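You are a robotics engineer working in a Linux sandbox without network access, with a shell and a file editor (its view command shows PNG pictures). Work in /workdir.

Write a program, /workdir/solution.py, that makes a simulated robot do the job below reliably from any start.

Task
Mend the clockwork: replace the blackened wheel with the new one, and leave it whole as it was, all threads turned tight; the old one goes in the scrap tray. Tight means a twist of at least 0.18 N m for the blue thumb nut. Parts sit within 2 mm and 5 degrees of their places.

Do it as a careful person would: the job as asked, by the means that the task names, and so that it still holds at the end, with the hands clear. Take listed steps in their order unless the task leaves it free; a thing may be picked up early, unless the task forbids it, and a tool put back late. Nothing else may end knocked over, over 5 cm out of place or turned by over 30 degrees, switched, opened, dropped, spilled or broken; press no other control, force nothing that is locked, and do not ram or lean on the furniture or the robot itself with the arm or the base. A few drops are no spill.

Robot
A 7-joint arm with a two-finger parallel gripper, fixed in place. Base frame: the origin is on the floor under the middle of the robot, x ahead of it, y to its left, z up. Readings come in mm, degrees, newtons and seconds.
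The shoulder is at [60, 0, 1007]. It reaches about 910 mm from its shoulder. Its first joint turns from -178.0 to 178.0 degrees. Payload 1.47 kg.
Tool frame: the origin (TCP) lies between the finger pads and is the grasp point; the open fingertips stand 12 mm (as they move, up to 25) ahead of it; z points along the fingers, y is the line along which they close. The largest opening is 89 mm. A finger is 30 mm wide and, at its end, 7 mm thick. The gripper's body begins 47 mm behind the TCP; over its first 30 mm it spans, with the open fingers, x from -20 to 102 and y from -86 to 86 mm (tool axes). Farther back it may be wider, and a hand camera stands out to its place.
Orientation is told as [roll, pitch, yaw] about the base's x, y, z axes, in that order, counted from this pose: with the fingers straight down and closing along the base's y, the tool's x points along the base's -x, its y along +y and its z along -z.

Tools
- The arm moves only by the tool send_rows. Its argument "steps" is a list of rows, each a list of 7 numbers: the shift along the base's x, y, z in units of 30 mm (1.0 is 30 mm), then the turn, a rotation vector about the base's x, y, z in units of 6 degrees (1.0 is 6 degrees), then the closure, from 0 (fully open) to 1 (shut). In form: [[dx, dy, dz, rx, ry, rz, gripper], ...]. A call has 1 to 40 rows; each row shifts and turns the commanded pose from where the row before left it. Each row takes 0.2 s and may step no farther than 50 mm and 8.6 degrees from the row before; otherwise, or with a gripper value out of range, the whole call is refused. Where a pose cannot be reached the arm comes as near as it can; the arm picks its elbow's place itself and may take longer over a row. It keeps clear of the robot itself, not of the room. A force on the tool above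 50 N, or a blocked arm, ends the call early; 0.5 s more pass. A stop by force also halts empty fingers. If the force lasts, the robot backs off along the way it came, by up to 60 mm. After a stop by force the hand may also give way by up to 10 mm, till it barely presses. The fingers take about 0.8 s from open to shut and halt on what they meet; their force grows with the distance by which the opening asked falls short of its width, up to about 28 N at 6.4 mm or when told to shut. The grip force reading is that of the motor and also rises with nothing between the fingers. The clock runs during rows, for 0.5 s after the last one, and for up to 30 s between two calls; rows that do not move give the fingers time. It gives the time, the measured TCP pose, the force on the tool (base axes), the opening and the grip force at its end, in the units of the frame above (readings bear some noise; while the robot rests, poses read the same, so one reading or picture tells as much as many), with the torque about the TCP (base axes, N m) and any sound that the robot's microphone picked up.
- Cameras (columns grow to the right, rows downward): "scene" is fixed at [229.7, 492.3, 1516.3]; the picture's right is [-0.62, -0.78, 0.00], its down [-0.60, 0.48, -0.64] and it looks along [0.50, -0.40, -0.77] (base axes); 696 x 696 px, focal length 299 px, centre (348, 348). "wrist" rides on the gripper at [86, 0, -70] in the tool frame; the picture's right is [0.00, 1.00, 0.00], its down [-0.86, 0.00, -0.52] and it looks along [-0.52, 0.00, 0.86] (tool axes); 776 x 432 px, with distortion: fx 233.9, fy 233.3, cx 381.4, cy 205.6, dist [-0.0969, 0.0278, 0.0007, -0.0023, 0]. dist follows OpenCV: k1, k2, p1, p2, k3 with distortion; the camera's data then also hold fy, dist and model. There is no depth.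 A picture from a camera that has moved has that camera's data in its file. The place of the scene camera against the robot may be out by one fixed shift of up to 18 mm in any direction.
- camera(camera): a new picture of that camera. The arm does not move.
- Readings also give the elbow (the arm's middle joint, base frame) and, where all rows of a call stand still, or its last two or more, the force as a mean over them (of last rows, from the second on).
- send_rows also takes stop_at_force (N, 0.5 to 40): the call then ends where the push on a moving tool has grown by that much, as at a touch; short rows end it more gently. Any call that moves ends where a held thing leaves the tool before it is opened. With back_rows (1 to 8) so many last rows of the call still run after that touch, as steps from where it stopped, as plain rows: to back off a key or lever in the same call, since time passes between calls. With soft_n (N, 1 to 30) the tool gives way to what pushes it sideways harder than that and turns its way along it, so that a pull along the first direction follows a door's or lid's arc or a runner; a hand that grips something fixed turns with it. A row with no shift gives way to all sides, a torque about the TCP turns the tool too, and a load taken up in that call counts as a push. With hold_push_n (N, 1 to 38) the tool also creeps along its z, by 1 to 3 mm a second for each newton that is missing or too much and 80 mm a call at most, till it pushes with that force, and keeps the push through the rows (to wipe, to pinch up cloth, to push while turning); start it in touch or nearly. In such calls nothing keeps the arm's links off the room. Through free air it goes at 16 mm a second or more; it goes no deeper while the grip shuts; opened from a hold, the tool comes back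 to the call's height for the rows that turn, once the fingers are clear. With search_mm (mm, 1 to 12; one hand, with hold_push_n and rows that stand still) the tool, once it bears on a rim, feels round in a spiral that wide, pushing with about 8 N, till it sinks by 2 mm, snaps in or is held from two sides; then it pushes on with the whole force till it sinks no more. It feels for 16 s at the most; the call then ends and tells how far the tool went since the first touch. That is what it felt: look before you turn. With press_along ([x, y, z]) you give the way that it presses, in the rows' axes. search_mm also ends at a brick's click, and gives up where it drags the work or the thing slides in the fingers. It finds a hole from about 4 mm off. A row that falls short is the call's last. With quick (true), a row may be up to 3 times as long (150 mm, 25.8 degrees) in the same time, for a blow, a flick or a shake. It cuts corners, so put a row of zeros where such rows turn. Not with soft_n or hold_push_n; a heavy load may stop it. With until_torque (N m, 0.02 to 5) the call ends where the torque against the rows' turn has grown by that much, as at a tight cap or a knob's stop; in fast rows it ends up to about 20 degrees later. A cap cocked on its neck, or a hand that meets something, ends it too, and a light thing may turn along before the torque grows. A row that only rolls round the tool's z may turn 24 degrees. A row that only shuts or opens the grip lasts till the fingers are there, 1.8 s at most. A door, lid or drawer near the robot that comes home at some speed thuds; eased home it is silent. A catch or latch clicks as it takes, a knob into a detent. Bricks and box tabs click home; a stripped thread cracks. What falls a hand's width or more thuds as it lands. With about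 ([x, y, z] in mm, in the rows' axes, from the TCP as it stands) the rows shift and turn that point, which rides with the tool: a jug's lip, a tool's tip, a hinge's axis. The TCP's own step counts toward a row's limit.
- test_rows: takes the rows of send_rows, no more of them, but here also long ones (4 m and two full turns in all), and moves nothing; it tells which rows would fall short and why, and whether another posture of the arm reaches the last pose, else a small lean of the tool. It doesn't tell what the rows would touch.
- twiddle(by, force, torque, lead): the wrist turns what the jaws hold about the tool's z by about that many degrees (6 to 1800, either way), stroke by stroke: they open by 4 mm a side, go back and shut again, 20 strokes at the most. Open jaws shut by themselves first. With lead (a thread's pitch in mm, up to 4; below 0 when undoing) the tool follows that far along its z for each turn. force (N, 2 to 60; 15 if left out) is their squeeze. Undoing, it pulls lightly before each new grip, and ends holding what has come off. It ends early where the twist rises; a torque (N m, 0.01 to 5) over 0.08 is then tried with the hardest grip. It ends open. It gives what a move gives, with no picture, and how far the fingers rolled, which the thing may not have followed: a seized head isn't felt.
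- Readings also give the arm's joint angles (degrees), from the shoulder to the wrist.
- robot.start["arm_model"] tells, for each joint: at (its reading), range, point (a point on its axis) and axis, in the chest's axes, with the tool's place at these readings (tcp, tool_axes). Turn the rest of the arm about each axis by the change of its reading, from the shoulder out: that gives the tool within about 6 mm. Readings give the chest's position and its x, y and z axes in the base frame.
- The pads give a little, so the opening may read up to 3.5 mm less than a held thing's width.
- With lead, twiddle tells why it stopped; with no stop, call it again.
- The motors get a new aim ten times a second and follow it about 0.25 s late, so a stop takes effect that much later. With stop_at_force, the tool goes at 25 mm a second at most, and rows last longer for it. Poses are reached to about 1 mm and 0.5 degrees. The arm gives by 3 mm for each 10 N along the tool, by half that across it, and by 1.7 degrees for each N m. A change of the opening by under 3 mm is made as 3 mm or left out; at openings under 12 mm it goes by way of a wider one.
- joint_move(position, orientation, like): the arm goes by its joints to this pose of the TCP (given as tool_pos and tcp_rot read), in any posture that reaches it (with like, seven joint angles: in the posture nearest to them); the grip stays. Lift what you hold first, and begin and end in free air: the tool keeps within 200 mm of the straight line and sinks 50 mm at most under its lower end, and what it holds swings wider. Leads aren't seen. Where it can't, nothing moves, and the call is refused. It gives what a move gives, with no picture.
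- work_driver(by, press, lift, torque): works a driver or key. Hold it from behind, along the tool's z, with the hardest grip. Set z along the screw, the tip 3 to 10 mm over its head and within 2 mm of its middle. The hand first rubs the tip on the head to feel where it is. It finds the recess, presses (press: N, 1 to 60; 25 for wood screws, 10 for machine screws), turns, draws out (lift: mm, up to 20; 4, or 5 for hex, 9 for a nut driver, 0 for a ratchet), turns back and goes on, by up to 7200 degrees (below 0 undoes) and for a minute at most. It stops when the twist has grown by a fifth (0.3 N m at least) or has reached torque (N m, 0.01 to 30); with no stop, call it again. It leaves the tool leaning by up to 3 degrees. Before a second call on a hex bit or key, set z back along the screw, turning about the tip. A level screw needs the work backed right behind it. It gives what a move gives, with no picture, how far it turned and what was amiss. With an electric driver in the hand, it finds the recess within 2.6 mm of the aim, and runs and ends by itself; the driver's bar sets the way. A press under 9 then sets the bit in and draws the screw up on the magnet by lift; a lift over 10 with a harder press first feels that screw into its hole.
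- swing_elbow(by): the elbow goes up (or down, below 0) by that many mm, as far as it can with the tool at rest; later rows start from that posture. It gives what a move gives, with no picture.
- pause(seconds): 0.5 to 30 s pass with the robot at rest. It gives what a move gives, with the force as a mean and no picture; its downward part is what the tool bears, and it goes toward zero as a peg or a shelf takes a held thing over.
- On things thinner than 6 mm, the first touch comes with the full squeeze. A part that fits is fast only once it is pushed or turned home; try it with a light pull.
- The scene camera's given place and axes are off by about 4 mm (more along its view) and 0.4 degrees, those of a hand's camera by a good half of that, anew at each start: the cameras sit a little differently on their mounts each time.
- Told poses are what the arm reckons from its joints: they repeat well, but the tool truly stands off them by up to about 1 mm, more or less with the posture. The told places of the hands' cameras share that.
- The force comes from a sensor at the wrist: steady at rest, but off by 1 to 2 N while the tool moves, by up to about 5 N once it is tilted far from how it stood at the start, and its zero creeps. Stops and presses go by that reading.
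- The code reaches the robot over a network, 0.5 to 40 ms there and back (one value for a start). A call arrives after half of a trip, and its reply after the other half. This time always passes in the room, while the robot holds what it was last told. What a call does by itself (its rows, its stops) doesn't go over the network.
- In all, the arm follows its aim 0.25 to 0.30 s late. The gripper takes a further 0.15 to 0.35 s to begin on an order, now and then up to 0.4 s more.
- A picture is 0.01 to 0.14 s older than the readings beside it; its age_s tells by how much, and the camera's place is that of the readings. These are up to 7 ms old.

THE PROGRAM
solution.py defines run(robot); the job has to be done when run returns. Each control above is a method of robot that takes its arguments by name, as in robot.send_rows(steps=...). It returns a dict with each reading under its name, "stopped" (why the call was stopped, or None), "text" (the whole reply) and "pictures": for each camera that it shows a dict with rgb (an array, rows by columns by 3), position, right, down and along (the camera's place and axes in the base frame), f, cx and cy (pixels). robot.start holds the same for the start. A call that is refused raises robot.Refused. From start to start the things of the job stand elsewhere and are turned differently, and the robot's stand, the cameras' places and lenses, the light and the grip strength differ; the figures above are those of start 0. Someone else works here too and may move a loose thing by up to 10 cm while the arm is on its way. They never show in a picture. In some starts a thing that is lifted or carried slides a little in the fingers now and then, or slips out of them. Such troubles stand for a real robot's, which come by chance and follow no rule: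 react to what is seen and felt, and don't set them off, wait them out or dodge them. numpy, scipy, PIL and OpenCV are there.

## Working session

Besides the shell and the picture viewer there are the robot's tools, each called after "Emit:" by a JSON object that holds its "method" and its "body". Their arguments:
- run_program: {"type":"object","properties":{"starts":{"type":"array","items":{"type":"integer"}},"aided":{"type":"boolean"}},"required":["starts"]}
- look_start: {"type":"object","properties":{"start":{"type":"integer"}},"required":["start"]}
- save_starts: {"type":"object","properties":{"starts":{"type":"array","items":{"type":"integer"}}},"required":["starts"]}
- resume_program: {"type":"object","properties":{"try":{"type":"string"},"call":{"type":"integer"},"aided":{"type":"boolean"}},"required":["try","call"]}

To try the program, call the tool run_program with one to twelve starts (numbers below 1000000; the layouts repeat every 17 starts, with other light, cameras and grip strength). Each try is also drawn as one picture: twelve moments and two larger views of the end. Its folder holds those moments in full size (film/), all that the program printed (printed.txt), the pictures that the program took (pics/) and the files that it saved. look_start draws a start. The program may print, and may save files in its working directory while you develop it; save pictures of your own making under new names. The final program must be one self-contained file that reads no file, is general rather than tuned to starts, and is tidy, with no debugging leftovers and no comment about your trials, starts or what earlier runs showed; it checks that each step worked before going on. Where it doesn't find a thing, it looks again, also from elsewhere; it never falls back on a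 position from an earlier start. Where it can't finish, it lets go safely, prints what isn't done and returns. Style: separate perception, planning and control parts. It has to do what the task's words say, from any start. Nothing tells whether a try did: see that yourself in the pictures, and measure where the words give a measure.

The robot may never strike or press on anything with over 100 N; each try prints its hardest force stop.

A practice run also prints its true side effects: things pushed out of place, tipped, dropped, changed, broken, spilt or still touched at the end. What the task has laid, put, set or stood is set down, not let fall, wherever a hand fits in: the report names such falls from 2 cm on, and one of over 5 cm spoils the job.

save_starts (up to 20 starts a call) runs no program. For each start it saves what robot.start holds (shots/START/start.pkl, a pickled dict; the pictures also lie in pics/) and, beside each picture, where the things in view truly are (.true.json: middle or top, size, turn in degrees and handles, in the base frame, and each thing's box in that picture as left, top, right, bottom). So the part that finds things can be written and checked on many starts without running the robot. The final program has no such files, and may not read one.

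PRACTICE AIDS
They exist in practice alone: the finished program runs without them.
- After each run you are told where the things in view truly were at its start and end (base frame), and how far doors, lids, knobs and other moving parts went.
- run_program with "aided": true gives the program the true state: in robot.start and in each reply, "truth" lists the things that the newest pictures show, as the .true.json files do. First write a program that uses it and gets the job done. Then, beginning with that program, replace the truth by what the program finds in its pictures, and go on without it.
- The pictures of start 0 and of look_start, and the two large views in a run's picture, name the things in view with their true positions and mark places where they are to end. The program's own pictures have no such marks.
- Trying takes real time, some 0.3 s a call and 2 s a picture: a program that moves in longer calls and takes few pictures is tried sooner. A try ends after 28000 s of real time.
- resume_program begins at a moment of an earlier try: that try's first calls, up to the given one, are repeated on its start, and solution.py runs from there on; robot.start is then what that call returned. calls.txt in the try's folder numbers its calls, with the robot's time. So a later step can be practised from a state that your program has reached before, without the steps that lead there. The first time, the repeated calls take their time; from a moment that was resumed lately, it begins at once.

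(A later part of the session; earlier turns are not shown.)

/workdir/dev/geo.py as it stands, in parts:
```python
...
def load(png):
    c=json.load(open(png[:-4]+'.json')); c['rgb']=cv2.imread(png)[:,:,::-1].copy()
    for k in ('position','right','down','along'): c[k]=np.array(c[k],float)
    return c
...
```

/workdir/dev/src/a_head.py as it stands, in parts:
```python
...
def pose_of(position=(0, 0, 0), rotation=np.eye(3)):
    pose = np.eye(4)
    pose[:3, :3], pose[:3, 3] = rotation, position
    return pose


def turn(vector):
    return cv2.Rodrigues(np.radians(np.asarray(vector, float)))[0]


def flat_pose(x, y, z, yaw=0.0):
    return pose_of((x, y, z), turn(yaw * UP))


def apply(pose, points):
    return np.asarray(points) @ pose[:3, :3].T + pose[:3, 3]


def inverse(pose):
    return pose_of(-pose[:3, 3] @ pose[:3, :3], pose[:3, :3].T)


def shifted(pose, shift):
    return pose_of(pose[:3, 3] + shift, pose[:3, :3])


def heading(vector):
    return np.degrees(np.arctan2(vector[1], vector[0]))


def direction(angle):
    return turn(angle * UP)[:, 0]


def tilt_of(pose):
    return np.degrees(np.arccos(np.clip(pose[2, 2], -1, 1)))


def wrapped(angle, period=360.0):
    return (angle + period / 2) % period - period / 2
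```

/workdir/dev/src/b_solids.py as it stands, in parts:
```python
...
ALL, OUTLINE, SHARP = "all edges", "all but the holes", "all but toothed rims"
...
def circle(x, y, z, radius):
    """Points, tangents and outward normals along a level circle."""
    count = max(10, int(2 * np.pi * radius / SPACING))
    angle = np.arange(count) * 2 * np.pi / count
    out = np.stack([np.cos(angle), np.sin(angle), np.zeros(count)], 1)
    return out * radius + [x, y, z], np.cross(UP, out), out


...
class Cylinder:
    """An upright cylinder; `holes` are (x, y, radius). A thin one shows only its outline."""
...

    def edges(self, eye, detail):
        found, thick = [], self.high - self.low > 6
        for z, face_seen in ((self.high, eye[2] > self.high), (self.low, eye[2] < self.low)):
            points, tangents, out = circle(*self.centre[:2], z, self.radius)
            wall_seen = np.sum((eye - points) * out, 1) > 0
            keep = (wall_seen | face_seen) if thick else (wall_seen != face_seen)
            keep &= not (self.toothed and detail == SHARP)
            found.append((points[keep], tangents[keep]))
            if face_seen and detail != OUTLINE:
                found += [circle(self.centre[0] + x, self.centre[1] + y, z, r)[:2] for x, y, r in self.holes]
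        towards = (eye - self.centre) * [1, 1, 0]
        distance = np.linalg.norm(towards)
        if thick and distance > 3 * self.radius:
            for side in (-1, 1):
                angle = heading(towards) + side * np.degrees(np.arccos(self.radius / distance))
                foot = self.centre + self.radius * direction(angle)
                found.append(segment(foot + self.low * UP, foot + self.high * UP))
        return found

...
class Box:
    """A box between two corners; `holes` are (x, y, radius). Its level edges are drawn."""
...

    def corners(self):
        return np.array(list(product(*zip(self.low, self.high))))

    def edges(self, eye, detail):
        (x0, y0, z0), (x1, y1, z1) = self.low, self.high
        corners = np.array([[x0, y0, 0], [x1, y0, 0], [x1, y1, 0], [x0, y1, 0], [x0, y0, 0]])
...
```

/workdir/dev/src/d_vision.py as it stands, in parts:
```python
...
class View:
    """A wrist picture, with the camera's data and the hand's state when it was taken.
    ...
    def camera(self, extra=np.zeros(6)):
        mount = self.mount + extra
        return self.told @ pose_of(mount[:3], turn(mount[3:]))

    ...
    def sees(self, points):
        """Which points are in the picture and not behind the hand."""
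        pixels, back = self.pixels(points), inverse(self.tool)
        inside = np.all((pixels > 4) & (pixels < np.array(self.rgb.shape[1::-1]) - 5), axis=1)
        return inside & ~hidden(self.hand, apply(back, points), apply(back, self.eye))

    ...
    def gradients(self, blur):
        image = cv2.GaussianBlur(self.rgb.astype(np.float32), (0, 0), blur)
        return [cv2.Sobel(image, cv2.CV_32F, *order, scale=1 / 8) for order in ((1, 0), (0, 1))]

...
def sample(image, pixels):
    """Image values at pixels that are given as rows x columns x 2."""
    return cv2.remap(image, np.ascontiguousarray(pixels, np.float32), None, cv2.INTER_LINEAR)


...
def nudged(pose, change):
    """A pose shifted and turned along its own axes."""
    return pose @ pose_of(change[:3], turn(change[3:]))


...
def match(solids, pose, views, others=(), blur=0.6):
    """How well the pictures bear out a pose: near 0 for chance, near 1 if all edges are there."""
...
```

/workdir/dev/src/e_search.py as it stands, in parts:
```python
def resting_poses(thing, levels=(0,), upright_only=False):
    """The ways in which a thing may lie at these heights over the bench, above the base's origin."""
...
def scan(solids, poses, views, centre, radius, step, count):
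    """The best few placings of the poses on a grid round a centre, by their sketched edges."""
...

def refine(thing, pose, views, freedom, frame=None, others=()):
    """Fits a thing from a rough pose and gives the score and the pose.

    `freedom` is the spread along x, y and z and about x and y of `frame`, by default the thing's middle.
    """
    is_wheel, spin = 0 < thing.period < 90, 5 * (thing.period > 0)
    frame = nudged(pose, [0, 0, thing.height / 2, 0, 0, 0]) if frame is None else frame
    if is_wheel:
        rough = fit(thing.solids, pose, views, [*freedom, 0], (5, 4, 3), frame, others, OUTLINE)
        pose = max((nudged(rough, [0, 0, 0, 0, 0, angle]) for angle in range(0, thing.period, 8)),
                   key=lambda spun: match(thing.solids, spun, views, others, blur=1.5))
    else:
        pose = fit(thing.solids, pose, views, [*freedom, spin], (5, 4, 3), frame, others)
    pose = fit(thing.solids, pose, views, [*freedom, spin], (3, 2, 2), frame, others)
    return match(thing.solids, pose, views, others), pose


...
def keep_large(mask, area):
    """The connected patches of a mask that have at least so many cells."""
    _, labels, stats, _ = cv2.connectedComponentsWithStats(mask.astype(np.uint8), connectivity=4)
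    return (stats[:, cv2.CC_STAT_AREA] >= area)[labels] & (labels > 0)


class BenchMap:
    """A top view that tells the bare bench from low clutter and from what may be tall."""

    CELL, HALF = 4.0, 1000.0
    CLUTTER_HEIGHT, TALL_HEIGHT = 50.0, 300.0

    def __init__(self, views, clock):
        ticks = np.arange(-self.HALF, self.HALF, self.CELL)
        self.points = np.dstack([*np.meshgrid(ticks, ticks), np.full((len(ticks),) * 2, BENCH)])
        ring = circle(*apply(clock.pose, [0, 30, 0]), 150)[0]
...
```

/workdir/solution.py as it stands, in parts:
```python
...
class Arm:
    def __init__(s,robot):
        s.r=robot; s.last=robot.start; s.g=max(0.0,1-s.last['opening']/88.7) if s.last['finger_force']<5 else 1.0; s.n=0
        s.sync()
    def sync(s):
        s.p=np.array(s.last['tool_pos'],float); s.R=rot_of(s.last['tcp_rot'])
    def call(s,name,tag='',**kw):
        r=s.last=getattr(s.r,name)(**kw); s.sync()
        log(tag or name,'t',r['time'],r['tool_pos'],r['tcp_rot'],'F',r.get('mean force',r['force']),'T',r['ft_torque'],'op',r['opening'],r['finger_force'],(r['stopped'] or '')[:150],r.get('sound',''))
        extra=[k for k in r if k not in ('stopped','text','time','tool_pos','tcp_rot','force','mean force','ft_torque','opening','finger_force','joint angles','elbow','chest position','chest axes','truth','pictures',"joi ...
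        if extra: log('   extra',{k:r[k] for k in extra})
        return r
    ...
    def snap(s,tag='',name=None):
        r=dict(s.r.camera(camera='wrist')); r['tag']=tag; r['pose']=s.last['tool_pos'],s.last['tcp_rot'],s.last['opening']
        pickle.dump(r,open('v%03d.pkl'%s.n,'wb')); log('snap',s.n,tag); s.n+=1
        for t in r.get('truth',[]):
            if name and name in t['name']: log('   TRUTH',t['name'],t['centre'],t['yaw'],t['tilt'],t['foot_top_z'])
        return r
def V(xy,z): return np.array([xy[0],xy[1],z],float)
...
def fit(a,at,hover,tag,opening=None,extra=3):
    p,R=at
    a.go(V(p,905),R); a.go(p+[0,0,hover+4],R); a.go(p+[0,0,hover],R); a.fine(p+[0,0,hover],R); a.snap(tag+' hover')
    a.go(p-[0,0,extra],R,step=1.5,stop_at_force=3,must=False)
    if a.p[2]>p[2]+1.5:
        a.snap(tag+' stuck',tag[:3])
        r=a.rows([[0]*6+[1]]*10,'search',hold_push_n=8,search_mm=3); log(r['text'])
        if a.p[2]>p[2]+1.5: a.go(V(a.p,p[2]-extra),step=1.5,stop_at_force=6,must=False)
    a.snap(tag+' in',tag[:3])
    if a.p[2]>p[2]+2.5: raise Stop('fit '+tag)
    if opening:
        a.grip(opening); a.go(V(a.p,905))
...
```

```bash
cd /workdir
python - <<'E'
p='/workdir/dev/src/b_solids.py'; s=open(p).read()
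s=s.replace('''    def edges(self, eye, detail):
        found, thick = [], self.high''','''    def corners(self):
        return np.concatenate([circle(*self.centre[:2], z, self.radius)[0] for z in (self.low, self.high)])

    def edges(self, eye, detail):
        found, thick = [], self.high''')
open(p,'w').write(s)
E
cat > dev/src/c_things.py <<'E'
BENCH = 780.0
STUDS = (-72.0, 72.0)
PINS = (-32.0, 0.0, 32.0)
PLATE_TOP, PILLAR_TOP, PIN_TOP, BRIDGE_TOP, STUD_TOP, CLOCK_TOP = 26.0, 57.0, 63.0, 65.0, 75.0, 78.0
PITCH, THREAD_LENGTH = 1.0, 6.5
TRAY_FLOOR = 4.0
FULLY_OPEN = 88.7
PAD_HALF_WIDTH = 15.0


def fingertips(opening):
    """How far the fingertips stand ahead of the TCP."""
    return float(np.interp(opening, [16, 26, 40, 60, FULLY_OPEN], [25.1, 24.9, 24.1, 21.0, 12.1]))


def hand_shape(opening):
    """The fingers and the gripper's body, in the tool frame."""
    tip, solids = fingertips(opening), [Box((-23, -48, -170), (23, 48, -44))]
    for front, back, thickness in ((0, 18, 7), (18, 38, 12), (38, 52, 22), (52, 80, 46)):
        for side in (-1, 1):
            near, far = sorted((side * (opening / 2 - 0.5), side * (opening / 2 + thickness)))
            solids.append(Box((-PAD_HALF_WIDTH, near, tip - back), (PAD_HALF_WIDTH, far, tip - front)))
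    return solids


@lru_cache(maxsize=None)
def hand_points(opening):
    """Points that fill the hand, with its knuckles, its camera and the wrist, in the tool frame."""
    knuckles = 60 + 0.3 * opening
    boxes = hand_shape(opening) + [Box((-15, -knuckles, -90), (15, knuckles, -47)),
                                   Box((20, -25, -100), (102, 25, -47)), Box((-55, -55, -300), (55, 55, -150))]
    clouds = []
    for box in boxes:
        counts = np.clip((box.high - box.low) // 9 + 2, 2, 8).astype(int)
        clouds.append(list(product(*map(np.linspace, box.low, box.high, counts))))
    return np.concatenate(clouds)


class Thing:
    """Something on the bench: its shape, its looks, and where it was last seen.

    `period` is the turn about its axis after which it looks the same (0 if it is round).
    `rests` are the (tilt, height of its origin) in which it can lie on a level surface.
    `tint` bounds its green and its blue as shares of its red, at the points `painted`.
    """

    def __init__(self, name, solids, radius, height, period, rests=((0, 0),), tint=None, painted=None):
        self.name, self.solids, self.radius, self.height = name, solids, radius, height
        self.period, self.rests, self.tint, self.painted = period, rests, tint, painted
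        self.pose = None

    def middle(self, pose=None):
        return apply(self.pose if pose is None else pose, [0, 0, self.height / 2])

    def corners(self, pose):
        return apply(pose, np.concatenate([solid.corners() for solid in self.solids]))


class Part(Thing):
    """A piece of the clockwork that the robot handles.

    `seat` is its place in the clockwork, and `entry` the height at which it meets its pin or stud.
    The fingers take it across `width`, their tips at the height `neck`.
    """

    def __init__(self, *shape, seat, entry, width, neck, **looks):
        super().__init__(*shape, **looks)
        self.seat, self.entry, self.width, self.neck = np.array(seat), entry, width, neck
        self.opening = width + 12
        self.mounted = True


def wheel(name, pin, radius, face, hole_radius, tint):
    pinion = 8.6
    holes = [(*(0.615 * radius * direction(angle)[:2]), hole_radius) for angle in range(0, 360, 72)]
    solids = [Cylinder(0, 0, radius, face - 1, face, holes, toothed=True),
              Cylinder(0, 0, 5.75, face, 30.2, [(0, 0, 1.8)]),
              Cylinder(0, 0, pinion, 0, face - 1, drawn=face > 10, toothed=True)]
    tipped = np.arctan2(face - 3, radius + 1 - pinion)
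    return Part(name, solids, radius + 1, 30.0, 72, rests=((0, 0), (np.degrees(tipped), pinion * np.sin(tipped))),
                tint=tint, painted=circle(0, 0, face, 0.87 * radius)[0],
                seat=(pin, 0, PLATE_TOP), entry=PIN_TOP, width=11.5, neck=max(17.0, face + 2))


def thumb_nut(name, stud):
    solids = [Cylinder(0, 0, 12.45, 2.7, 12.7, [(0, 0, 3.2)]), Cylinder(0, 0, 7, 0, 2.7, drawn=False)]
    return Part(name, solids, 13, 13.0, 0, rests=((0, 0), (90, 12.5)),
                tint=((0.6, 3), (0.65, 5)), painted=circle(0, 0, 12, 8)[0],
                seat=(stud, 0, BRIDGE_TOP), entry=STUD_TOP, width=25.0, neck=2.0)


def bridge():
    holes = [(x, 0, 2.8) for x in PINS] + [(x, 0, 4.2) for x in STUDS]
    return Part("bridge", [Box((-83.7, -7.9, 0.3), (83.7, 7.9, 7.8), holes)], 84, 8.0, 180,
                seat=(0, 0, PILLAR_TOP), entry=STUD_TOP, width=16.0, neck=1.2)


def clockwork(whole):
    """The plate with what is fixed to it, and if whole with its bridge and nuts.

    The origin is on the bench under the middle pin; x runs from the worn wheel to the silver one.
    """
    solids = [Box((-85.6, -33.8, 23), (85.6, 93.5, PLATE_TOP)), Box((-80, -28, 0), (80, 88, 23), drawn=False),
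              Cylinder(-32, 47.2, 40, 27.1, 29.3), Cylinder(-32, 47.2, 17.9, 29.3, 48.2),
              Cylinder(-32, 47.2, 11.5, 48.2, 51.1), Cylinder(45, 50, 17.1, 33.6, 35.6)]
    solids += [Cylinder(x, 0, 5.7, PLATE_TOP, PILLAR_TOP) for x in STUDS]
    if whole:
        solids += [Box((-83.7, -7.9, 57.3), (83.7, 7.9, 64.8), [(x, 0, 2.8) for x in PINS]),
                   Box((-58, -24, PLATE_TOP), (53, 24, 42), drawn=False)]
        solids += [Cylinder(x, 0, 12.45, 67.7, 77.7, [(0, 0, 3.2)]) for x in STUDS]
    else:
        solids += [Cylinder(x, 0, 3, PILLAR_TOP, STUD_TOP, drawn=False) for x in STUDS]
    return Thing("clockwork", solids, 127, CLOCK_TOP, 360)


def scrap_tray():
    return Thing("scrap tray", [Box((-49, -44, 1), (49, 44, 22))], 67, 22.0, 180,
                 tint=((0, 0.6), (0.1, 0.6)), painted=circle(0, 0, 15, 36)[0])


class Scene:
    """What the robot knows of the bench."""

    def __init__(self):
        brass, copper, grey = ((0.55, 1), (0, 0.42)), ((0.3, 0.72), (0, 0.5)), ((0.75, 1.2), (0.6, 1.3))
        self.clock, self.tray, self.bridge = clockwork(False), scrap_tray(), bridge()
        self.old = wheel("blackened wheel", PINS[0], 25.6, 8.2, 5.0, ((0.78, 1.2), (0.35, 1)))
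        self.new = wheel("new wheel", PINS[0], 25.6, 8.2, 5.0, brass)
        self.copper = wheel("copper wheel", PINS[1], 23.3, 14.2, 4.65, copper)
        self.silver = wheel("silver wheel", PINS[2], 20.5, 20.3, 3.85, grey)
        self.nuts = [thumb_nut("first thumb nut", STUDS[0]), thumb_nut("second thumb nut", STUDS[1])]
        self.parts = [self.old, self.new, self.copper, self.silver, self.bridge, *self.nuts]
        self.new.mounted = False
        self.bench = None

    def seat_of(self, part):
        return self.clock.pose @ pose_of(part.seat)

    def put_clock(self, pose):
        """Records the clockwork's pose; the parts on it go along."""
        before, self.clock.pose = self.clock.pose, pose
        for part in self.parts:
            if part.mounted:
                part.pose = self.seat_of(part) if part.pose is None else pose @ inverse(before) @ part.pose

    def things(self, *but):
        return [thing for thing in (self.clock, self.tray, *self.parts) if thing.pose is not None and thing not in but]

    def screens(self, thing):
        """The shapes and poses of what stands near enough to hide some of a thing."""
        return [(other.solids, other.pose) for other in self.things(thing, self.tray)
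                if np.linalg.norm(other.middle() - thing.middle()) < other.radius + thing.radius + 40]


E
python - <<'E'
p='/workdir/dev/src/e_search.py'; s=open(p).read()
a=s.index('def refine(')
s=s[:a]+'''def refine(thing, pose, views, freedom, axes=None, others=()):
    """Fits a thing from a rough pose, and gives the score and the pose.

    `freedom` is the spread along x, y and z and about x and y of `axes`, by default the thing's own.
    """
    is_wheel, spin = 0 < thing.period < 90, 5 * (thing.period > 0)

    def fitted(start, spin, reaches, detail):
        frame = pose_of(thing.middle(start), start[:3, :3] if axes is None else axes)
        return fit(thing.solids, start, views, [*freedom, spin], reaches, frame, others, detail)

    if is_wheel:
        rough = fitted(pose, 0, (5, 4, 3), OUTLINE)
        pose = max((nudged(rough, [0, 0, 0, 0, 0, angle]) for angle in range(0, thing.period, 8)),
                   key=lambda spun: match(thing.solids, spun, views, others, blur=1.5))
    else:
        pose = fitted(pose, spin, (5, 4, 3), ALL)
    pose = fitted(pose, spin, (3, 2, 2), ALL)
    return match(thing.solids, pose, views, others), pose


def colour_at(view, points):
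    """The median colour of a picture at those of the points that it shows, or None."""
    points = points[view.sees(points)]
    return np.median(sample(view.rgb, view.pixels(points)[None])[0], 0) if len(points) >= 5 else None


def has_its_colour(thing, pose, views):
    """Whether some view shows the thing's own colour there; views dazzled by glare don't count."""
    if thing.tint is None:
        return True
    colours = [colour_at(view, apply(pose, thing.painted)) for view in views]
    shares = [(colour[1:] + 1) / (colour[0] + 1) for colour in colours if colour is not None and colour.max() < 235]
    low, high = np.transpose(thing.tint)
    return not shares or any(np.all((low <= share) & (share <= high)) for share in shares)


def search(thing, views, centre, radius, levels=(0,), count=6, upright_only=False):
    """Places round a centre where a thing seems to be, as (score, pose), the best first."""
    small = thing.radius < 40
    step = 3 if small else 4 if isinstance(thing, Part) else 7
    freedom = [4, 4, 4, 8, 8] if small else [6, 6, 2, 2, 2] if isinstance(thing, Part) else [7, 7, 0, 0, 0]
    rough = scan(thing.solids, resting_poses(thing, levels, upright_only), views, centre, radius, step, count)
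    found = [refine(thing, pose, views, freedom) for pose in rough]
    return sorted((item for item in found if has_its_colour(thing, item[1], views)), key=lambda item: -item[0])


def calibrate(pose, views):
    """Fits the whole clockwork and the camera's mount to views from several sides."""
    solids = clockwork(True).solids
    pose = fit(solids, pose, views, [8, 8, 0, 0, 0, 4], (9, 7, 5, 4, 3, 2, 2, 2), mount_freedom=[2.5] * 3 + [0.3] * 3)
    return match(solids, pose, views), pose


def track_clock(scene, views):
    """Fits the clockwork close to where it was; gives the score and the pose."""
    clock, others = scene.clock, scene.screens(scene.clock)
    pose = flat_pose(*clock.pose[:2, 3], BENCH, heading(clock.pose[:, 0]))
    pose = fit(clock.solids, pose, views, [3, 3, 0.7, 0, 0, 2], (6, 4, 3, 2, 2), others=others)
    return match(clock.solids, pose, views, others), pose


def on_its_pin(scene, part, views):
    """Fits a part as threaded on its pin or stud; gives the score and the pose."""
    seat, rises = scene.seat_of(part), np.arange(0, min(part.entry - part.seat[2], 14), 3.5)
    others = [(other.solids, other.pose) for other in scene.things(part) if other is scene.clock
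              or getattr(other, "mounted", False)]
    return max((refine(part, shifted(seat, rise * UP), views, [0.15, 0.15, 3, 0, 0], others=others) for rise in rises),
               key=lambda item: item[0])


def in_hand(part, view):
    """Fits a held part, which may have slid or swung in the fingers; gives the score and the pose."""
    axes, pads = view.tool[:3, :3], apply(view.tool, [0, 0, fingertips(part.width) - 3])

    def slid(depth, swing):
        about_pads = pose_of(pads, turn(swing * axes[:, 1])) @ pose_of(-pads)
        return refine(part, shifted(about_pads @ part.pose, depth * axes[:, 2]), [view], [1, 1.5, 3, 0, 1.5], axes)

    score, pose = max((slid(depth, 0) for depth in (0, 3.5, 7)), key=lambda item: item[0])
    for depth, swing in product((0, 4), (-15, -6, 6, 15)):
        other_score, other = slid(depth, swing)
        if other_score > score + 0.06:
            score, pose = other_score, other
    for _ in range(2):
        pose = fit(part.solids, pose, [view], [1.5, 1.5, 2.5, 0, 1.0, 3 * (part.period > 0)], (2, 2, 1.5),
                   pose_of(part.middle(pose), axes), detail=SHARP)
    return score, pose


def keep_large(mask, area):
    """The connected patches of a mask that have at least so many cells."""
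    _, labels, stats, _ = cv2.connectedComponentsWithStats(mask.astype(np.uint8), connectivity=4)
    return (stats[:, cv2.CC_STAT_AREA] >= area)[labels] & (labels > 0)


class BenchMap:
    """A top view that tells the bare bench from low clutter and from what may be tall."""

    CELL, HALF = 4.0, 1100.0
    CLUTTER, TALL = 45.0, 230.0

    def __init__(self, views, scene):
        ticks = np.arange(-self.HALF, self.HALF, self.CELL)
        self.points = np.dstack([*np.meshgrid(ticks, ticks), np.full((len(ticks),) * 2, BENCH)])
        ring = circle(*apply(scene.clock.pose, [0, 30, 0]), 150)[0]
        colours = [colour for colour in (colour_at(view, ring) for view in views) if colour is not None]
        wood = cv2.cvtColor(np.float32([[np.median(colours, 0)]]), cv2.COLOR_RGB2HSV)[0, 0]
        votes, voters, dazzled = np.sum([self.vote(view, wood) for view in views], 0)
        bare = keep_large((votes > 0) & (votes >= 0.5 * voters), 1500)
        self.inland = self.distance_from_front(bare)
        known = self.grown(self.draw([(thing, thing.pose) for thing in scene.things()]) > 0, 16)
        taken = keep_large(~bare & ~known, 10) & (self.inland > 8)
        solid = (taken & ((voters > 0) | (dazzled == 0))).astype(np.uint8)
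        tall = cv2.morphologyEx(solid, cv2.MORPH_OPEN, self.disc(32)) > 0
        tall = self.grown(tall, 12) & (solid > 0)
        self.fixed = np.where(tall, self.TALL, taken * self.CLUTTER).astype(np.float32)

    def vote(self, view, wood):
        """The cells that a view shows as bare wood, those that it can judge, and those lost in glare."""
        smoothed = cv2.GaussianBlur(view.rgb.astype(np.float32), (0, 0), 1.0)
        hue, saturation, value = cv2.split(cv2.cvtColor(smoothed, cv2.COLOR_RGB2HSV))
        even = np.sqrt(sum(np.sum(slope ** 2, 2) for slope in view.gradients(1.0))) < 3 + value / 45
        like_wood = even & (np.abs(wrapped(hue - wood[0])) < 10) & (saturation > 0.7 * wood[1])
        glare = even & ~like_wood & (value > wood[2])
        pixels = view.pixels(self.points)
        steep = np.linalg.norm((self.points - view.eye)[..., :2], axis=2) < 1.7 * (view.eye[2] - BENCH)
        seen, wooden, dazzled = (steep & (sample(view.clear * mask, pixels) > 0) for mask in (True, like_wood, glare))
        wooden = cv2.morphologyEx(wooden.astype(np.uint8), cv2.MORPH_OPEN, self.disc(8))
        return keep_large(wooden, 500), seen & ~dazzled, dazzled

    def distance_from_front(self, bare):
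        """How far each cell lies behind the straight edge that the bare wood turns to the robot."""
        spots, edges = self.points[bare], []
        for angle in np.arange(0, 360, 0.5):
            depths = spots @ direction(angle)
            if depths.min() > 0:
                edges.append((np.sum(depths < depths.min() + 10), angle, depths.min()))
        _, angle, depth = max(edges)
        return self.points @ direction(angle) - depth

    def disc(self, radius):
        size = 2 * int(round(radius / self.CELL)) + 1
        return cv2.getStructuringElement(cv2.MORPH_ELLIPSE, (size, size))

    def grown(self, mask, radius):
        return cv2.dilate(mask.astype(np.uint8), self.disc(radius)) > 0

    def cells(self, points):
        return np.clip(np.round((points[..., :2] + self.HALF) / self.CELL), 0, len(self.points) - 1).astype(np.int32)

    def read(self, grid, points):
        cells = self.cells(points)
        return grid[cells[..., 1], cells[..., 0]]

    def draw(self, placings):
        """The heights of things at given poses, as a grid."""
        grid = np.zeros(self.points.shape[:2], np.float32)
        blocks = [apply(pose, solid.corners()) for thing, pose in placings for solid in thing.solids]
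        for corners in sorted(blocks, key=lambda corners: corners[:, 2].max()):
            cv2.fillConvexPoly(grid, cv2.convexHull(self.cells(corners)), corners[:, 2].max() - BENCH)
        return grid


E
cat > dev/src/f_plan.py <<'E'
# ======================================================================================
# Planning
# ======================================================================================

SHOULDER = np.array([60.0, 0.0, 1007.0])
WRIST_BEHIND_TCP = 247.0
REACH = 712.0
STROKE = 144.0
LOOK_HEIGHT = BENCH + 125
LEAN_LIMITS = (-60.0, 28.0)


def tool_pose(position, yaw, lean=0.0):
    """The fingers point down; a lean above 0 lowers the camera's side of the hand."""
    return pose_of(position, turn(yaw * UP) @ turn((0, -lean, 0)) @ FINGERS_DOWN)


def bearing(position):
    return heading(position - SHOULDER)


def attitude(tool):
    """A tool pose's lean, and its yaw counted so that the last joint's dead zone is never crossed."""
    yaw, ahead = heading(tool[:, 1]) - 90, bearing(tool[:3, 3])
    lean = np.degrees(np.arctan2(tool[:3, 2] @ direction(yaw), -tool[2, 2]))
    return ahead - (ahead - yaw - 4) % 360 - 4, lean


def overreach(tool):
    """By how much a pose lies beyond the arm's easy reach."""
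    return max(0.0, np.linalg.norm(apply(tool, [0, 0, -WRIST_BEHIND_TCP]) - SHOULDER) - REACH)


def within_reach(tool):
    """The pose, drawn towards the robot as far as the reach asks."""
    while overreach(tool) > 0:
        tool = shifted(tool, -5 * direction(bearing(tool[:3, 3])))
    return tool


def awkwardness(tool):
    """A cost that keeps the camera on the robot's left, and the last joint off its limits."""
    behind = bearing(tool[:3, 3]) - attitude(tool)[0]
    return 0.02 * abs(behind - 70) + 0.1 * max(0, behind - 165) + 1000 * (not 8 <= behind <= 340)


def path(start, goal, step, turn_step=8.0):
    """Poses along a straight line, the hand turning evenly on the way."""
    first, last = (np.array([*pose[:3, 3], *attitude(pose)]) for pose in (start, goal))
    span = last - first
    count = int(np.ceil(max(np.linalg.norm(span[:3]) / step, np.linalg.norm(span[3:]) / turn_step, 1)))
    return [tool_pose(state[:3], *state[3:]) for state in np.linspace(first, last, count + 1)[1:]]


def stroke_yaws(position):
    """The yaws between which the wrist turns a nut, clockwise end first."""
    return bearing(position) - 15 - STROKE, bearing(position) - 15


def views_round(centre, yaw):
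    """Tool poses that show a spot from the front and from both sides."""
    back, side = direction(yaw), direction(yaw + 90)
    return [within_reach(tool_pose([*(centre + offset)[:2], LOOK_HEIGHT], yaw))
            for offset in (70 * back - 90 * side, -20 * back, 70 * back + 90 * side)]


def calibration_views(clock):
    """Tool poses over the clockwork that differ widely in yaw."""
    over = [*clock.pose[:2, 3], LOOK_HEIGHT]
    return [within_reach(tool_pose(over, bearing(over) - behind)) for behind in (150, 85, 20)]


def survey_views(bearings):
    """High tool poses, with the camera looking steeply down on the bench."""
    return [tool_pose([*(SHOULDER + 540 * direction(angle))[:2], BENCH + 290], angle - 180, -15) for angle in bearings]


def grasp(part, pose, yaw, lean=0.0):
    """The tool pose that takes a part by its neck.

    Where the part stands aslant to the fingers, a corner of the pads goes to the foot of the neck.
    """
    tool = tool_pose((0, 0, 0), yaw, lean)
    slant = pose[:3, 2] @ tool[:3, 0]
    from_corner = min(PAD_HALF_WIDTH, 0.35 * (part.height - part.neck) / max(abs(slant), 1e-6))
    on_tips = [-np.sign(slant) * (PAD_HALF_WIDTH - from_corner), 0, fingertips(part.width)]
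    return shifted(tool, apply(pose, [0, 0, part.neck + from_corner * abs(slant)]) - apply(tool, on_tips))


def slant_of(held):
    """By how much a held part's axis leans from the fingers' line towards the camera."""
    return np.degrees(np.arctan2(held[0, 2], -held[2, 2]))


def placing(held, position, yaw):
    """The tool pose that holds a part upright with its origin at a position."""
    slant = slant_of(held)
    tool = tool_pose((0, 0, 0), yaw, -slant if abs(slant) > 1 else 0.0)
    return shifted(tool, position - apply(tool, held[:3, 3]))


def upright_hold(part):
    """The pose in the tool frame of a part that was taken squarely."""
    return inverse(grasp(part, np.eye(4), 0))


class Planner:
    """Chooses grasps, places and ways that keep the hand clear of all that the scene holds."""

    def __init__(self, scene):
        self.scene, self.bench = scene, scene.bench
        self.spots = {}
        self.tall = self.bench.grown(self.bench.fixed >= self.bench.TALL, 8) * self.bench.TALL

    def heights(self, *but):
        drawn = self.bench.draw([(thing, thing.pose) for thing in self.scene.things(*but)])
        return cv2.dilate(np.maximum(drawn, self.bench.fixed), self.bench.disc(4))

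    def clash(self, tool, opening, heights):
        """How deep the hand would be in the obstacles of a height grid."""
        points = apply(tool, hand_points(round(opening)))
        return np.maximum(self.bench.read(heights, points) + BENCH - points[:, 2], 0).sum() / 20

    def cost(self, tool, opening, heights=None):
        low = 0 if heights is None else self.clash(tool, opening, heights)
        return low + 5 * self.clash(tool, opening, self.tall) + 20 * overreach(tool) + awkwardness(tool)

    def yaws(self, part, pose):
        return heading(pose[:, 0]) + np.arange(0, 360, 180 if part is self.scene.bridge else 15)

    def grasps(self, part):
        """Tool poses that take a loose part, the best first."""
        heights, tilt = self.heights(part), tilt_of(part.pose)
        if tilt < 4:
            options = [(0, grasp(part, part.pose, yaw)) for yaw in self.yaws(part, part.pose)]
        else:
            options = []
            along = heading(part.pose[:, 0 if part is self.scene.bridge else 2])
            for yaw in (along, along + 180):
                slope = np.degrees(np.arctan2(-part.pose[:3, 2] @ direction(yaw), part.pose[2, 2]))
                for lean in (slope, *np.arange(LEAN_LIMITS[0], LEAN_LIMITS[1] + 1, 4)):
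                    if all(LEAN_LIMITS[0] <= angle <= LEAN_LIMITS[1] for angle in (lean, lean - slope)):
                        options.append((0.3 * abs(slope - lean), grasp(part, part.pose, yaw, lean)))
        options.sort(key=lambda item: item[0] + self.cost(item[1], part.opening, heights))
        return [tool for _, tool in options]

    def yaw_at_seat(self, part):
        """The yaw for working at a part's seat: along the row of pins, or as near to that as may be."""
        seat = self.scene.seat_of(part)
        if part in self.scene.nuts:
            return stroke_yaws(seat[:3, 3])[1]
        along = heading(seat[:, 0])
        return min(self.yaws(part, seat), key=lambda yaw: self.cost(grasp(part, seat, yaw), part.opening)
                   + 0.3 * abs(wrapped(yaw - along, 180)))

    def look_round(self, centre):
        """Three tool poses that show a spot from different sides."""
        options = [views_round(centre, bearing(centre) - behind) for behind in range(30, 170, 20)]
        return min(options, key=lambda tools: sum(self.cost(tool, FULLY_OPEN) for tool in tools))

    def route(self, start, goal, opening):
        """Waypoints to a goal at its height: straight, or turning before, after or nearer the robot."""
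        turned_first = tool_pose(start[:3, 3], *attitude(goal))
        turned_last = tool_pose(goal[:3, 3], *attitude(start))
        inward = [shifted(pose, -120 * direction(bearing(pose[:3, 3]))) for pose in (start, goal)]

        def cost(stops):
            poses = [pose for a, b in zip([start] + stops, stops) for pose in path(a, b, 25, 15)]
            worst = max(self.clash(pose, opening, self.tall) for pose in poses)
            return 5 * worst + len(stops) + 1000 * any(awkwardness(pose) > 500 for pose in stops[:-1])

        return min(([goal], [turned_first, goal], [turned_last, goal], [*inward, goal]), key=cost)

    def set_down(self, part, held, spot, heights):
        """The cost and the tool pose for setting a held part down on a spot."""
        tools = [placing(held, spot[:3, 3], yaw) for yaw in self.yaws(part, spot)]
        return min(((self.cost(tool, part.opening, heights), tool) for tool in tools), key=lambda item: item[0])

    def reserve(self, part, held):
        """Picks and keeps a bare spot for a part: roomy, well in from the edge, near the clockwork."""
        bench, heights = self.bench, self.heights(part)
        heights = np.maximum(heights, bench.draw([item for item in self.spots.items() if item[0] is not part]))
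        free = (heights == 0) & (bench.inland > 10)
        room = cv2.distanceTransform(free.astype(np.uint8), cv2.DIST_L2, 5) * bench.CELL
        places = bench.points[::2, ::2][room[::2, ::2] > 24]
        radius = np.linalg.norm((places - SHOULDER)[:, :2], axis=1)
        places = places[(radius > 330) & (radius < 680)]
        options = []
        for yaw in range(0, 180, 10) if part is self.scene.bridge else [0]:
            length, need = (76, 22) if part is self.scene.bridge else (0, max(part.radius + 12, 32))
            spine = places[:, None] + np.linspace(-length, length, 9)[:, None] * direction(yaw)
            spare, inland = bench.read(room, spine).min(1) - need, bench.read(bench.inland, spine).min(1)
            cost = (np.linalg.norm(places - self.scene.clock.pose[:3, 3], axis=1) / 10 + 10 * np.maximum(-spare, 0)
                    + np.maximum(16 - spare, 0) + 0.5 * np.maximum(90 - inland, 0))
            options += [(cost[index], flat_pose(*places[index], yaw)) for index in np.argsort(cost)[:300:4]]
        options = sorted(options, key=lambda item: item[0])[:80]
        self.spots[part] = min(options, key=lambda item: item[0] + 3 * self.set_down(part, held, item[1], heights)[0])[1]

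    def block(self, spot, radius):
        """Marks a spot that turned out not to be bare."""
        near = np.linalg.norm(self.bench.points - spot[:3, 3], axis=2) < radius
        self.bench.fixed[near] = np.maximum(self.bench.fixed[near], self.bench.CLUTTER)

    def hindrance(self, clock_pose, margin):
        """How badly reach and tall things hinder the turning of the nuts, with the clockwork at a pose."""
        total = 0.0
        for nut in self.scene.nuts:
            seat = clock_pose @ pose_of(nut.seat)
            tools = [grasp(nut, seat, yaw) for yaw in np.linspace(*stroke_yaws(seat[:3, 3]), 9)]
            total += max(self.clash(tool, nut.opening + 2 * margin, self.tall) for tool in tools)
            total += overreach(shifted(tools[0], 25 * UP + margin * direction(bearing(seat[:3, 3]))))
        return total

    def working_place(self):
        """Where the clockwork should stand for the work: where it is, or the least slide away."""
        clock, bench = self.scene.clock, self.bench
        if self.hindrance(clock.pose, 0) == 0:
            return clock.pose
        mounted = [part for part in self.scene.parts if part.mounted]
        blocked = bench.grown(self.heights(clock, *mounted) > 0, 4) | (bench.inland < 0)
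        plate = clock.solids[0]
        footprint = np.array(list(product(*map(np.linspace, plate.low, plate.high, (20, 15, 1)))))
        standing = bench.read(blocked, apply(clock.pose, footprint)).sum()

        def slid(move, share=1.0):
            return shifted(nudged(clock.pose, [0, 0, 0, 0, 0, share * move[2]]), [share * move[0], share * move[1], 0])

        def effort(move):
            bumps = max(bench.read(blocked, apply(slid(move, share), footprint)).sum() for share in (0.3, 0.6, 1))
            return np.hypot(*move[:2]) + 1.5 * abs(move[2]) + 25 * max(bumps - standing, 0)

        moves = sorted((effort(move), move) for move in product(range(-96, 97, 8), range(-96, 97, 8), (-12, 0, 12)))
        best = (np.inf, None)
        for cost, move in moves:
            if cost >= best[0]:
                break
            best = min(best, (cost + 10 * self.hindrance(slid(move), 10), move))
        return slid(best[1])


E
cat > dev/src/g_control.py <<'E'
# ======================================================================================
# Control
# ======================================================================================

class Setback(Exception):
    """A step did not work; it may be tried again."""


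class Unfinished(Exception):
    """The job cannot be carried further."""


class Arm:
    """The robot's controls in terms of poses; it notices when a held part is gone."""

    def __init__(self, robot):
        self.robot, self.mount = robot, np.zeros(6)
        self.closure, self.load, self.held = 0.0, None, None
        self.note(robot.start)

    def note(self, reading):
        self.reading, self.opening = reading, reading["opening"]
        rotation = Rotation.from_euler("xyz", reading["tcp_rot"], degrees=True).as_matrix()
        self.pose = pose_of(reading["tool_pos"], rotation @ FINGERS_DOWN)
        if self.load:
            self.load.pose = self.pose @ self.held
            if self.opening < self.load.width - 4:
                part, self.load = self.load, None
                raise Setback(f"the {part.name} slipped out of the fingers")
        return reading["stopped"]

    def row(self, shift=(0, 0, 0), rotation=(0, 0, 0), closure=None):
        closure = self.closure if closure is None else closure
        return [float(value) for value in (*np.divide(shift, 30), *np.divide(rotation, 6), closure)]

    def rows(self, poses, share=1.0):
        turns = (Rotation.from_matrix(b[:3, :3] @ a[:3, :3].T).as_rotvec(degrees=True)
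                 for a, b in zip([self.pose] + poses, poses))
        shifts = np.diff([pose[:3, 3] for pose in [self.pose] + poses], axis=0)
        return [self.row(share * shift, share * rotation) for shift, rotation in zip(shifts, turns)]

    def send(self, rows, **options):
        """Runs rows and gives the reason if they were stopped."""
        for first in range(0, len(rows), 40):
            stopped = self.note(self.robot.send_rows(steps=rows[first:first + 40], **options))
            if stopped:
                return stopped
        return None

    def move(self, goal, step=40.0):
        stopped = self.send(self.rows(path(self.pose, goal, step)))
        if np.linalg.norm(self.pose[:3, 3] - goal[:3, 3]) > 6:
            raise Setback(f"a move fell short: {stopped}")

    def feel(self, goal, force, step=1.5):
        """Moves gently until the push has grown by a force; tells whether it did."""
        return bool(self.send(self.rows(path(self.pose, goal, step, step)), stop_at_force=force))

    def settle(self, goal, tolerance=0.4):
        """Takes out what a move has left of the way to a goal."""
        for _ in range(5):
            miss = inverse(goal) @ self.pose
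            askew = Rotation.from_matrix(miss[:3, :3]).magnitude()
            if np.hypot(*miss[:2, 3]) < tolerance and abs(miss[2, 3]) < 0.8 and np.degrees(askew) < 0.35:
                break
            self.send(self.rows([goal], 0.8))

    def jump(self, goal):
        """Goes through free air by the joints, into a posture with the elbow up."""
        ahead, (yaw, _) = bearing(goal[:3, 3]), attitude(goal)
        angles = Rotation.from_matrix(goal[:3, :3] @ FINGERS_DOWN).as_euler("xyz", degrees=True)
        self.note(self.robot.joint_move(position=goal[:3, 3].tolist(), orientation=angles.tolist(),
                                        like=[float(ahead), 20, 0, 80, 0, 80, float(ahead - yaw - 180)]))

    def can_reach(self, goals):
        poses = [pose for a, b in zip([self.pose] + goals, goals) for pose in path(a, b, 60, 20)]
        return not self.robot.test_rows(steps=self.rows(poses)[:40])["stopped"]

    def open(self, width):
        self.closure, self.load = 1 - width / FULLY_OPEN, None
        if abs(self.opening - width) > 2:
            self.send([self.row()])

    def shut(self, part):
        """Shuts the fingers, and checks that they hold something as wide as the part."""
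        self.closure = 1.0
        self.send([self.row()])
        if abs(self.opening - part.width) > 2.5:
            self.open(part.opening)
            raise Setback(f"the fingers missed the {part.name}")

    def hold(self, part, pose):
        """From now on the part, at this pose, rides with the tool."""
        self.load, self.held, part.pose = part, inverse(self.pose) @ pose, pose

    def wait(self, seconds):
        self.note(self.robot.pause(seconds=seconds))

    def look(self):
        picture = self.robot.camera(camera="wrist")["pictures"]["wrist"]
        return View(picture, self.pose, self.opening, self.mount)


E
cat > dev/rec.py <<'E'


# ---- DEV recorder (not part of the final program) ----
import pickle as _pk, time as _tm
_LOG = open('log.txt', 'w', buffering=1)
def log(*a): print(*a, file=_LOG)
class _Rec:
    def __init__(s, robot): s.r = robot; s.start = robot.start; s.Refused = robot.Refused; s.n = 0; s.k = 0; s.last = robot.start
    def __getattr__(s, name):
        def f(**kw):
            import sys
            st = []; fr = sys._getframe(1)
            while fr and len(st) < 4:
                if fr.f_code.co_name not in ('send', 'f', '<listcomp>', '<genexpr>', 'wrap'): st.append(fr.f_code.co_name)
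                fr = fr.f_back
            who = '<'.join(st)
            s.k += 1
            r = getattr(s.r, name)(**kw)
            if name == 'camera':
                d = dict(r); d['tag'] = who; d['pose'] = s.last['tool_pos'], s.last['tcp_rot'], s.last['opening']; d['mount'] = _MOUNT[0].copy() if _MOUNT else None
                _pk.dump(d, open('v%03d.pkl' % s.n, 'wb')); log('#%d' % s.k, 'SNAP', s.n, who); s.n += 1
            elif 'tool_pos' in r and name != 'test_rows':
                s.last = r
                log('#%d' % s.k, who, 't', r['time'], r['tool_pos'], r['tcp_rot'], 'F', r.get('mean force', r['force']), 'T', r['ft_torque'], 'op', r['opening'], r['finger_force'], 'j7', r['joint angles'][6], (r['stopped'] or '')[:110], r.get('sound', ''))
                if 'search_mm' in kw or name == 'twiddle': log('    TEXT', r['text'][:500].replace('\n', ' | '))
            else: log('#%d' % s.k, name, who, {k: v for k, v in r.items() if k not in ('truth', 'pictures')})
            return r
        return f
_MOUNT = []
_init = Arm.__init__
def _ini(self, robot): _init(self, robot); _MOUNT[:] = [self.mount]
Arm.__init__ = _ini
def _fmt(x):
    if isinstance(x, np.ndarray) and x.shape == (4, 4): return '%s y%.1f t%.1f' % (x[:3, 3].round(1), heading(x[:, 0]), tilt_of(x))
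    if isinstance(x, (list, tuple)): return '(' + ', '.join(_fmt(y) for y in x[:6]) + ')'
    if isinstance(x, float): return '%.2f' % x
    return str(getattr(x, 'name', x))
def _trace(name):
    fn = globals()[name]
    def wrap(*a, **k):
        t = _tm.process_time(); r = fn(*a, **k)
        extra = ' HELD ' + _fmt(inverse(a[1].tool) @ r[1]) + ' slant %.1f' % slant_of(inverse(a[1].tool) @ r[1]) if name == 'in_hand' else ''
        log('   ', name, [x.name for x in a if isinstance(x, Thing)], _fmt(r), extra, '%.1fs' % (_tm.process_time() - t)); return r
    globals()[name] = wrap
for _n in ('search', 'calibrate', 'track_clock', 'on_its_pin', 'in_hand', 'confirm'):
    if _n in globals(): _trace(_n)
_print = print
def print(*a, **k):
    _print(*a, **k)
    if 'file' not in k: _print('PRINT', *a, file=_LOG)
_run = run
def run(robot):
    _run(_Rec(robot))
E
cat > dev/build.sh <<'E'
#!/bin/bash
# build.sh [final | extra dev files...]
cd /workdir
if [ "$1" = final ]; then cat dev/src/*.py > solution.py; else cat dev/src/*.py "$@" dev/rec.py > solution.py; fi
python -m py_compile solution.py && wc -l solution.py
E
chmod +x dev/build.sh
cat > dev/x1.py <<'E'
def run(robot):
    arm=Arm(robot); scene=Scene()
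    S=survey_views((8,28,48)); arm.jump(S[0]); V=[]
    for t in S: arm.move(t); V.append(arm.look())
    whole=clockwork(True)
    sc,p=search(whole,V,np.array([560,200]),330,count=3)[0]
    scene.put_clock(p); C=[]
    for t in calibration_views(scene.clock):
        if not C: arm.move(shifted(t,100*UP))
        arm.move(t); C.append(arm.look())
    sc,p=calibrate(p,C); scene.put_clock(p); log('mount',arm.mount.round(2))
    scene.tray.pose=search(scene.tray,V,np.array([450,300]),330)[0][1]
    scene.new.pose=search(scene.new,V+C,np.array([520,200]),250,levels=(0,8),upright_only=True)[0][1]
    _pk.dump(dict(mount=arm.mount,clock=scene.clock.pose,tray=scene.tray.pose,new=scene.new.pose),open('state.pkl','wb'))
    log(robot.test_rows(steps=[[0,0,1,0,0,0,0]]*2)); log(robot.test_rows(steps=[[3,0,0,0,0,0,0]]*3)); log(robot.test_rows(steps=[[0,0,0,0,0,3,0]]*3))
    n=scene.nuts[0]; seat=scene.seat_of(n); y0,y1=stroke_yaws(seat[:3,3])
    g=grasp(n,seat,y1-60); arm.open(n.opening); arm.move(shifted(g,25*UP)); v=arm.look(); scene.put_clock(track_clock(scene,[v])[1]); on_its_pin(scene,n,[v])
    g=grasp(n,scene.seat_of(n),y1-60); arm.feel(g,5,4); arm.settle(g); arm.shut(n)
    def tz(k=4):
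        o=[]
        for i in range(k): arm.send([arm.row()]); o.append(arm.reading['ft_torque'][2])
        return o
    def yaw():
        t=[t for t in arm.reading.get('truth',[]) if 'nut' in t['name']]
        return min(t,key=lambda t:np.linalg.norm(np.array(t['centre'])-arm.pose[:3,3]))['yaw'] if t else None
    log('EXP start',yaw())
    for i in range(10):
        arm.send([arm.row(rotation=(0,0,1.5))]*2); log('EXP undo',round(attitude(arm.pose)[0]-(y1-60),1),arm.reading['ft_torque'][2],yaw())
    mode=int(abs(robot.start['tool_pos'][0])*10)%3
    if mode==0:
        for i in range(26):
            arm.send([arm.row(rotation=(0,0,-1.5))]*2); a=arm.reading['ft_torque'][2]; log('EXP do',round(attitude(arm.pose)[0]-(y1-60),1),a,tz(2),yaw(),arm.reading.get('sound',''))
    elif mode==1:
        for q in (0.1,0.2,0.1,0.1):
            st=arm.send([arm.row(rotation=(0,0,-1.5))]*30,until_torque=q); a=arm.reading['ft_torque'][2]; log('EXP until',q,round(attitude(arm.pose)[0]-(y1-60),1),a,tz(3),yaw(),st,arm.reading.get('sound',''))
    else:
        arm.note(robot.twiddle(by=90,torque=0.25,lead=1.0)); log('EXP twiddle',yaw(),arm.reading['stopped'])
    arm.open(n.opening); arm.move(shifted(arm.pose,30*UP)); v=arm.look(); on_its_pin(scene,n,[v]); track_clock(scene,[v])
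E
dev/build.sh dev/x1.py
```

```text
1054 solution.py  File "<stdin>", line 3
    s=s[:a]+'''def refine(thing, pose, views, freedom, axes=None, others=()):
            ^
SyntaxError: unterminated triple-quoted string literal (detected at line 166)
```

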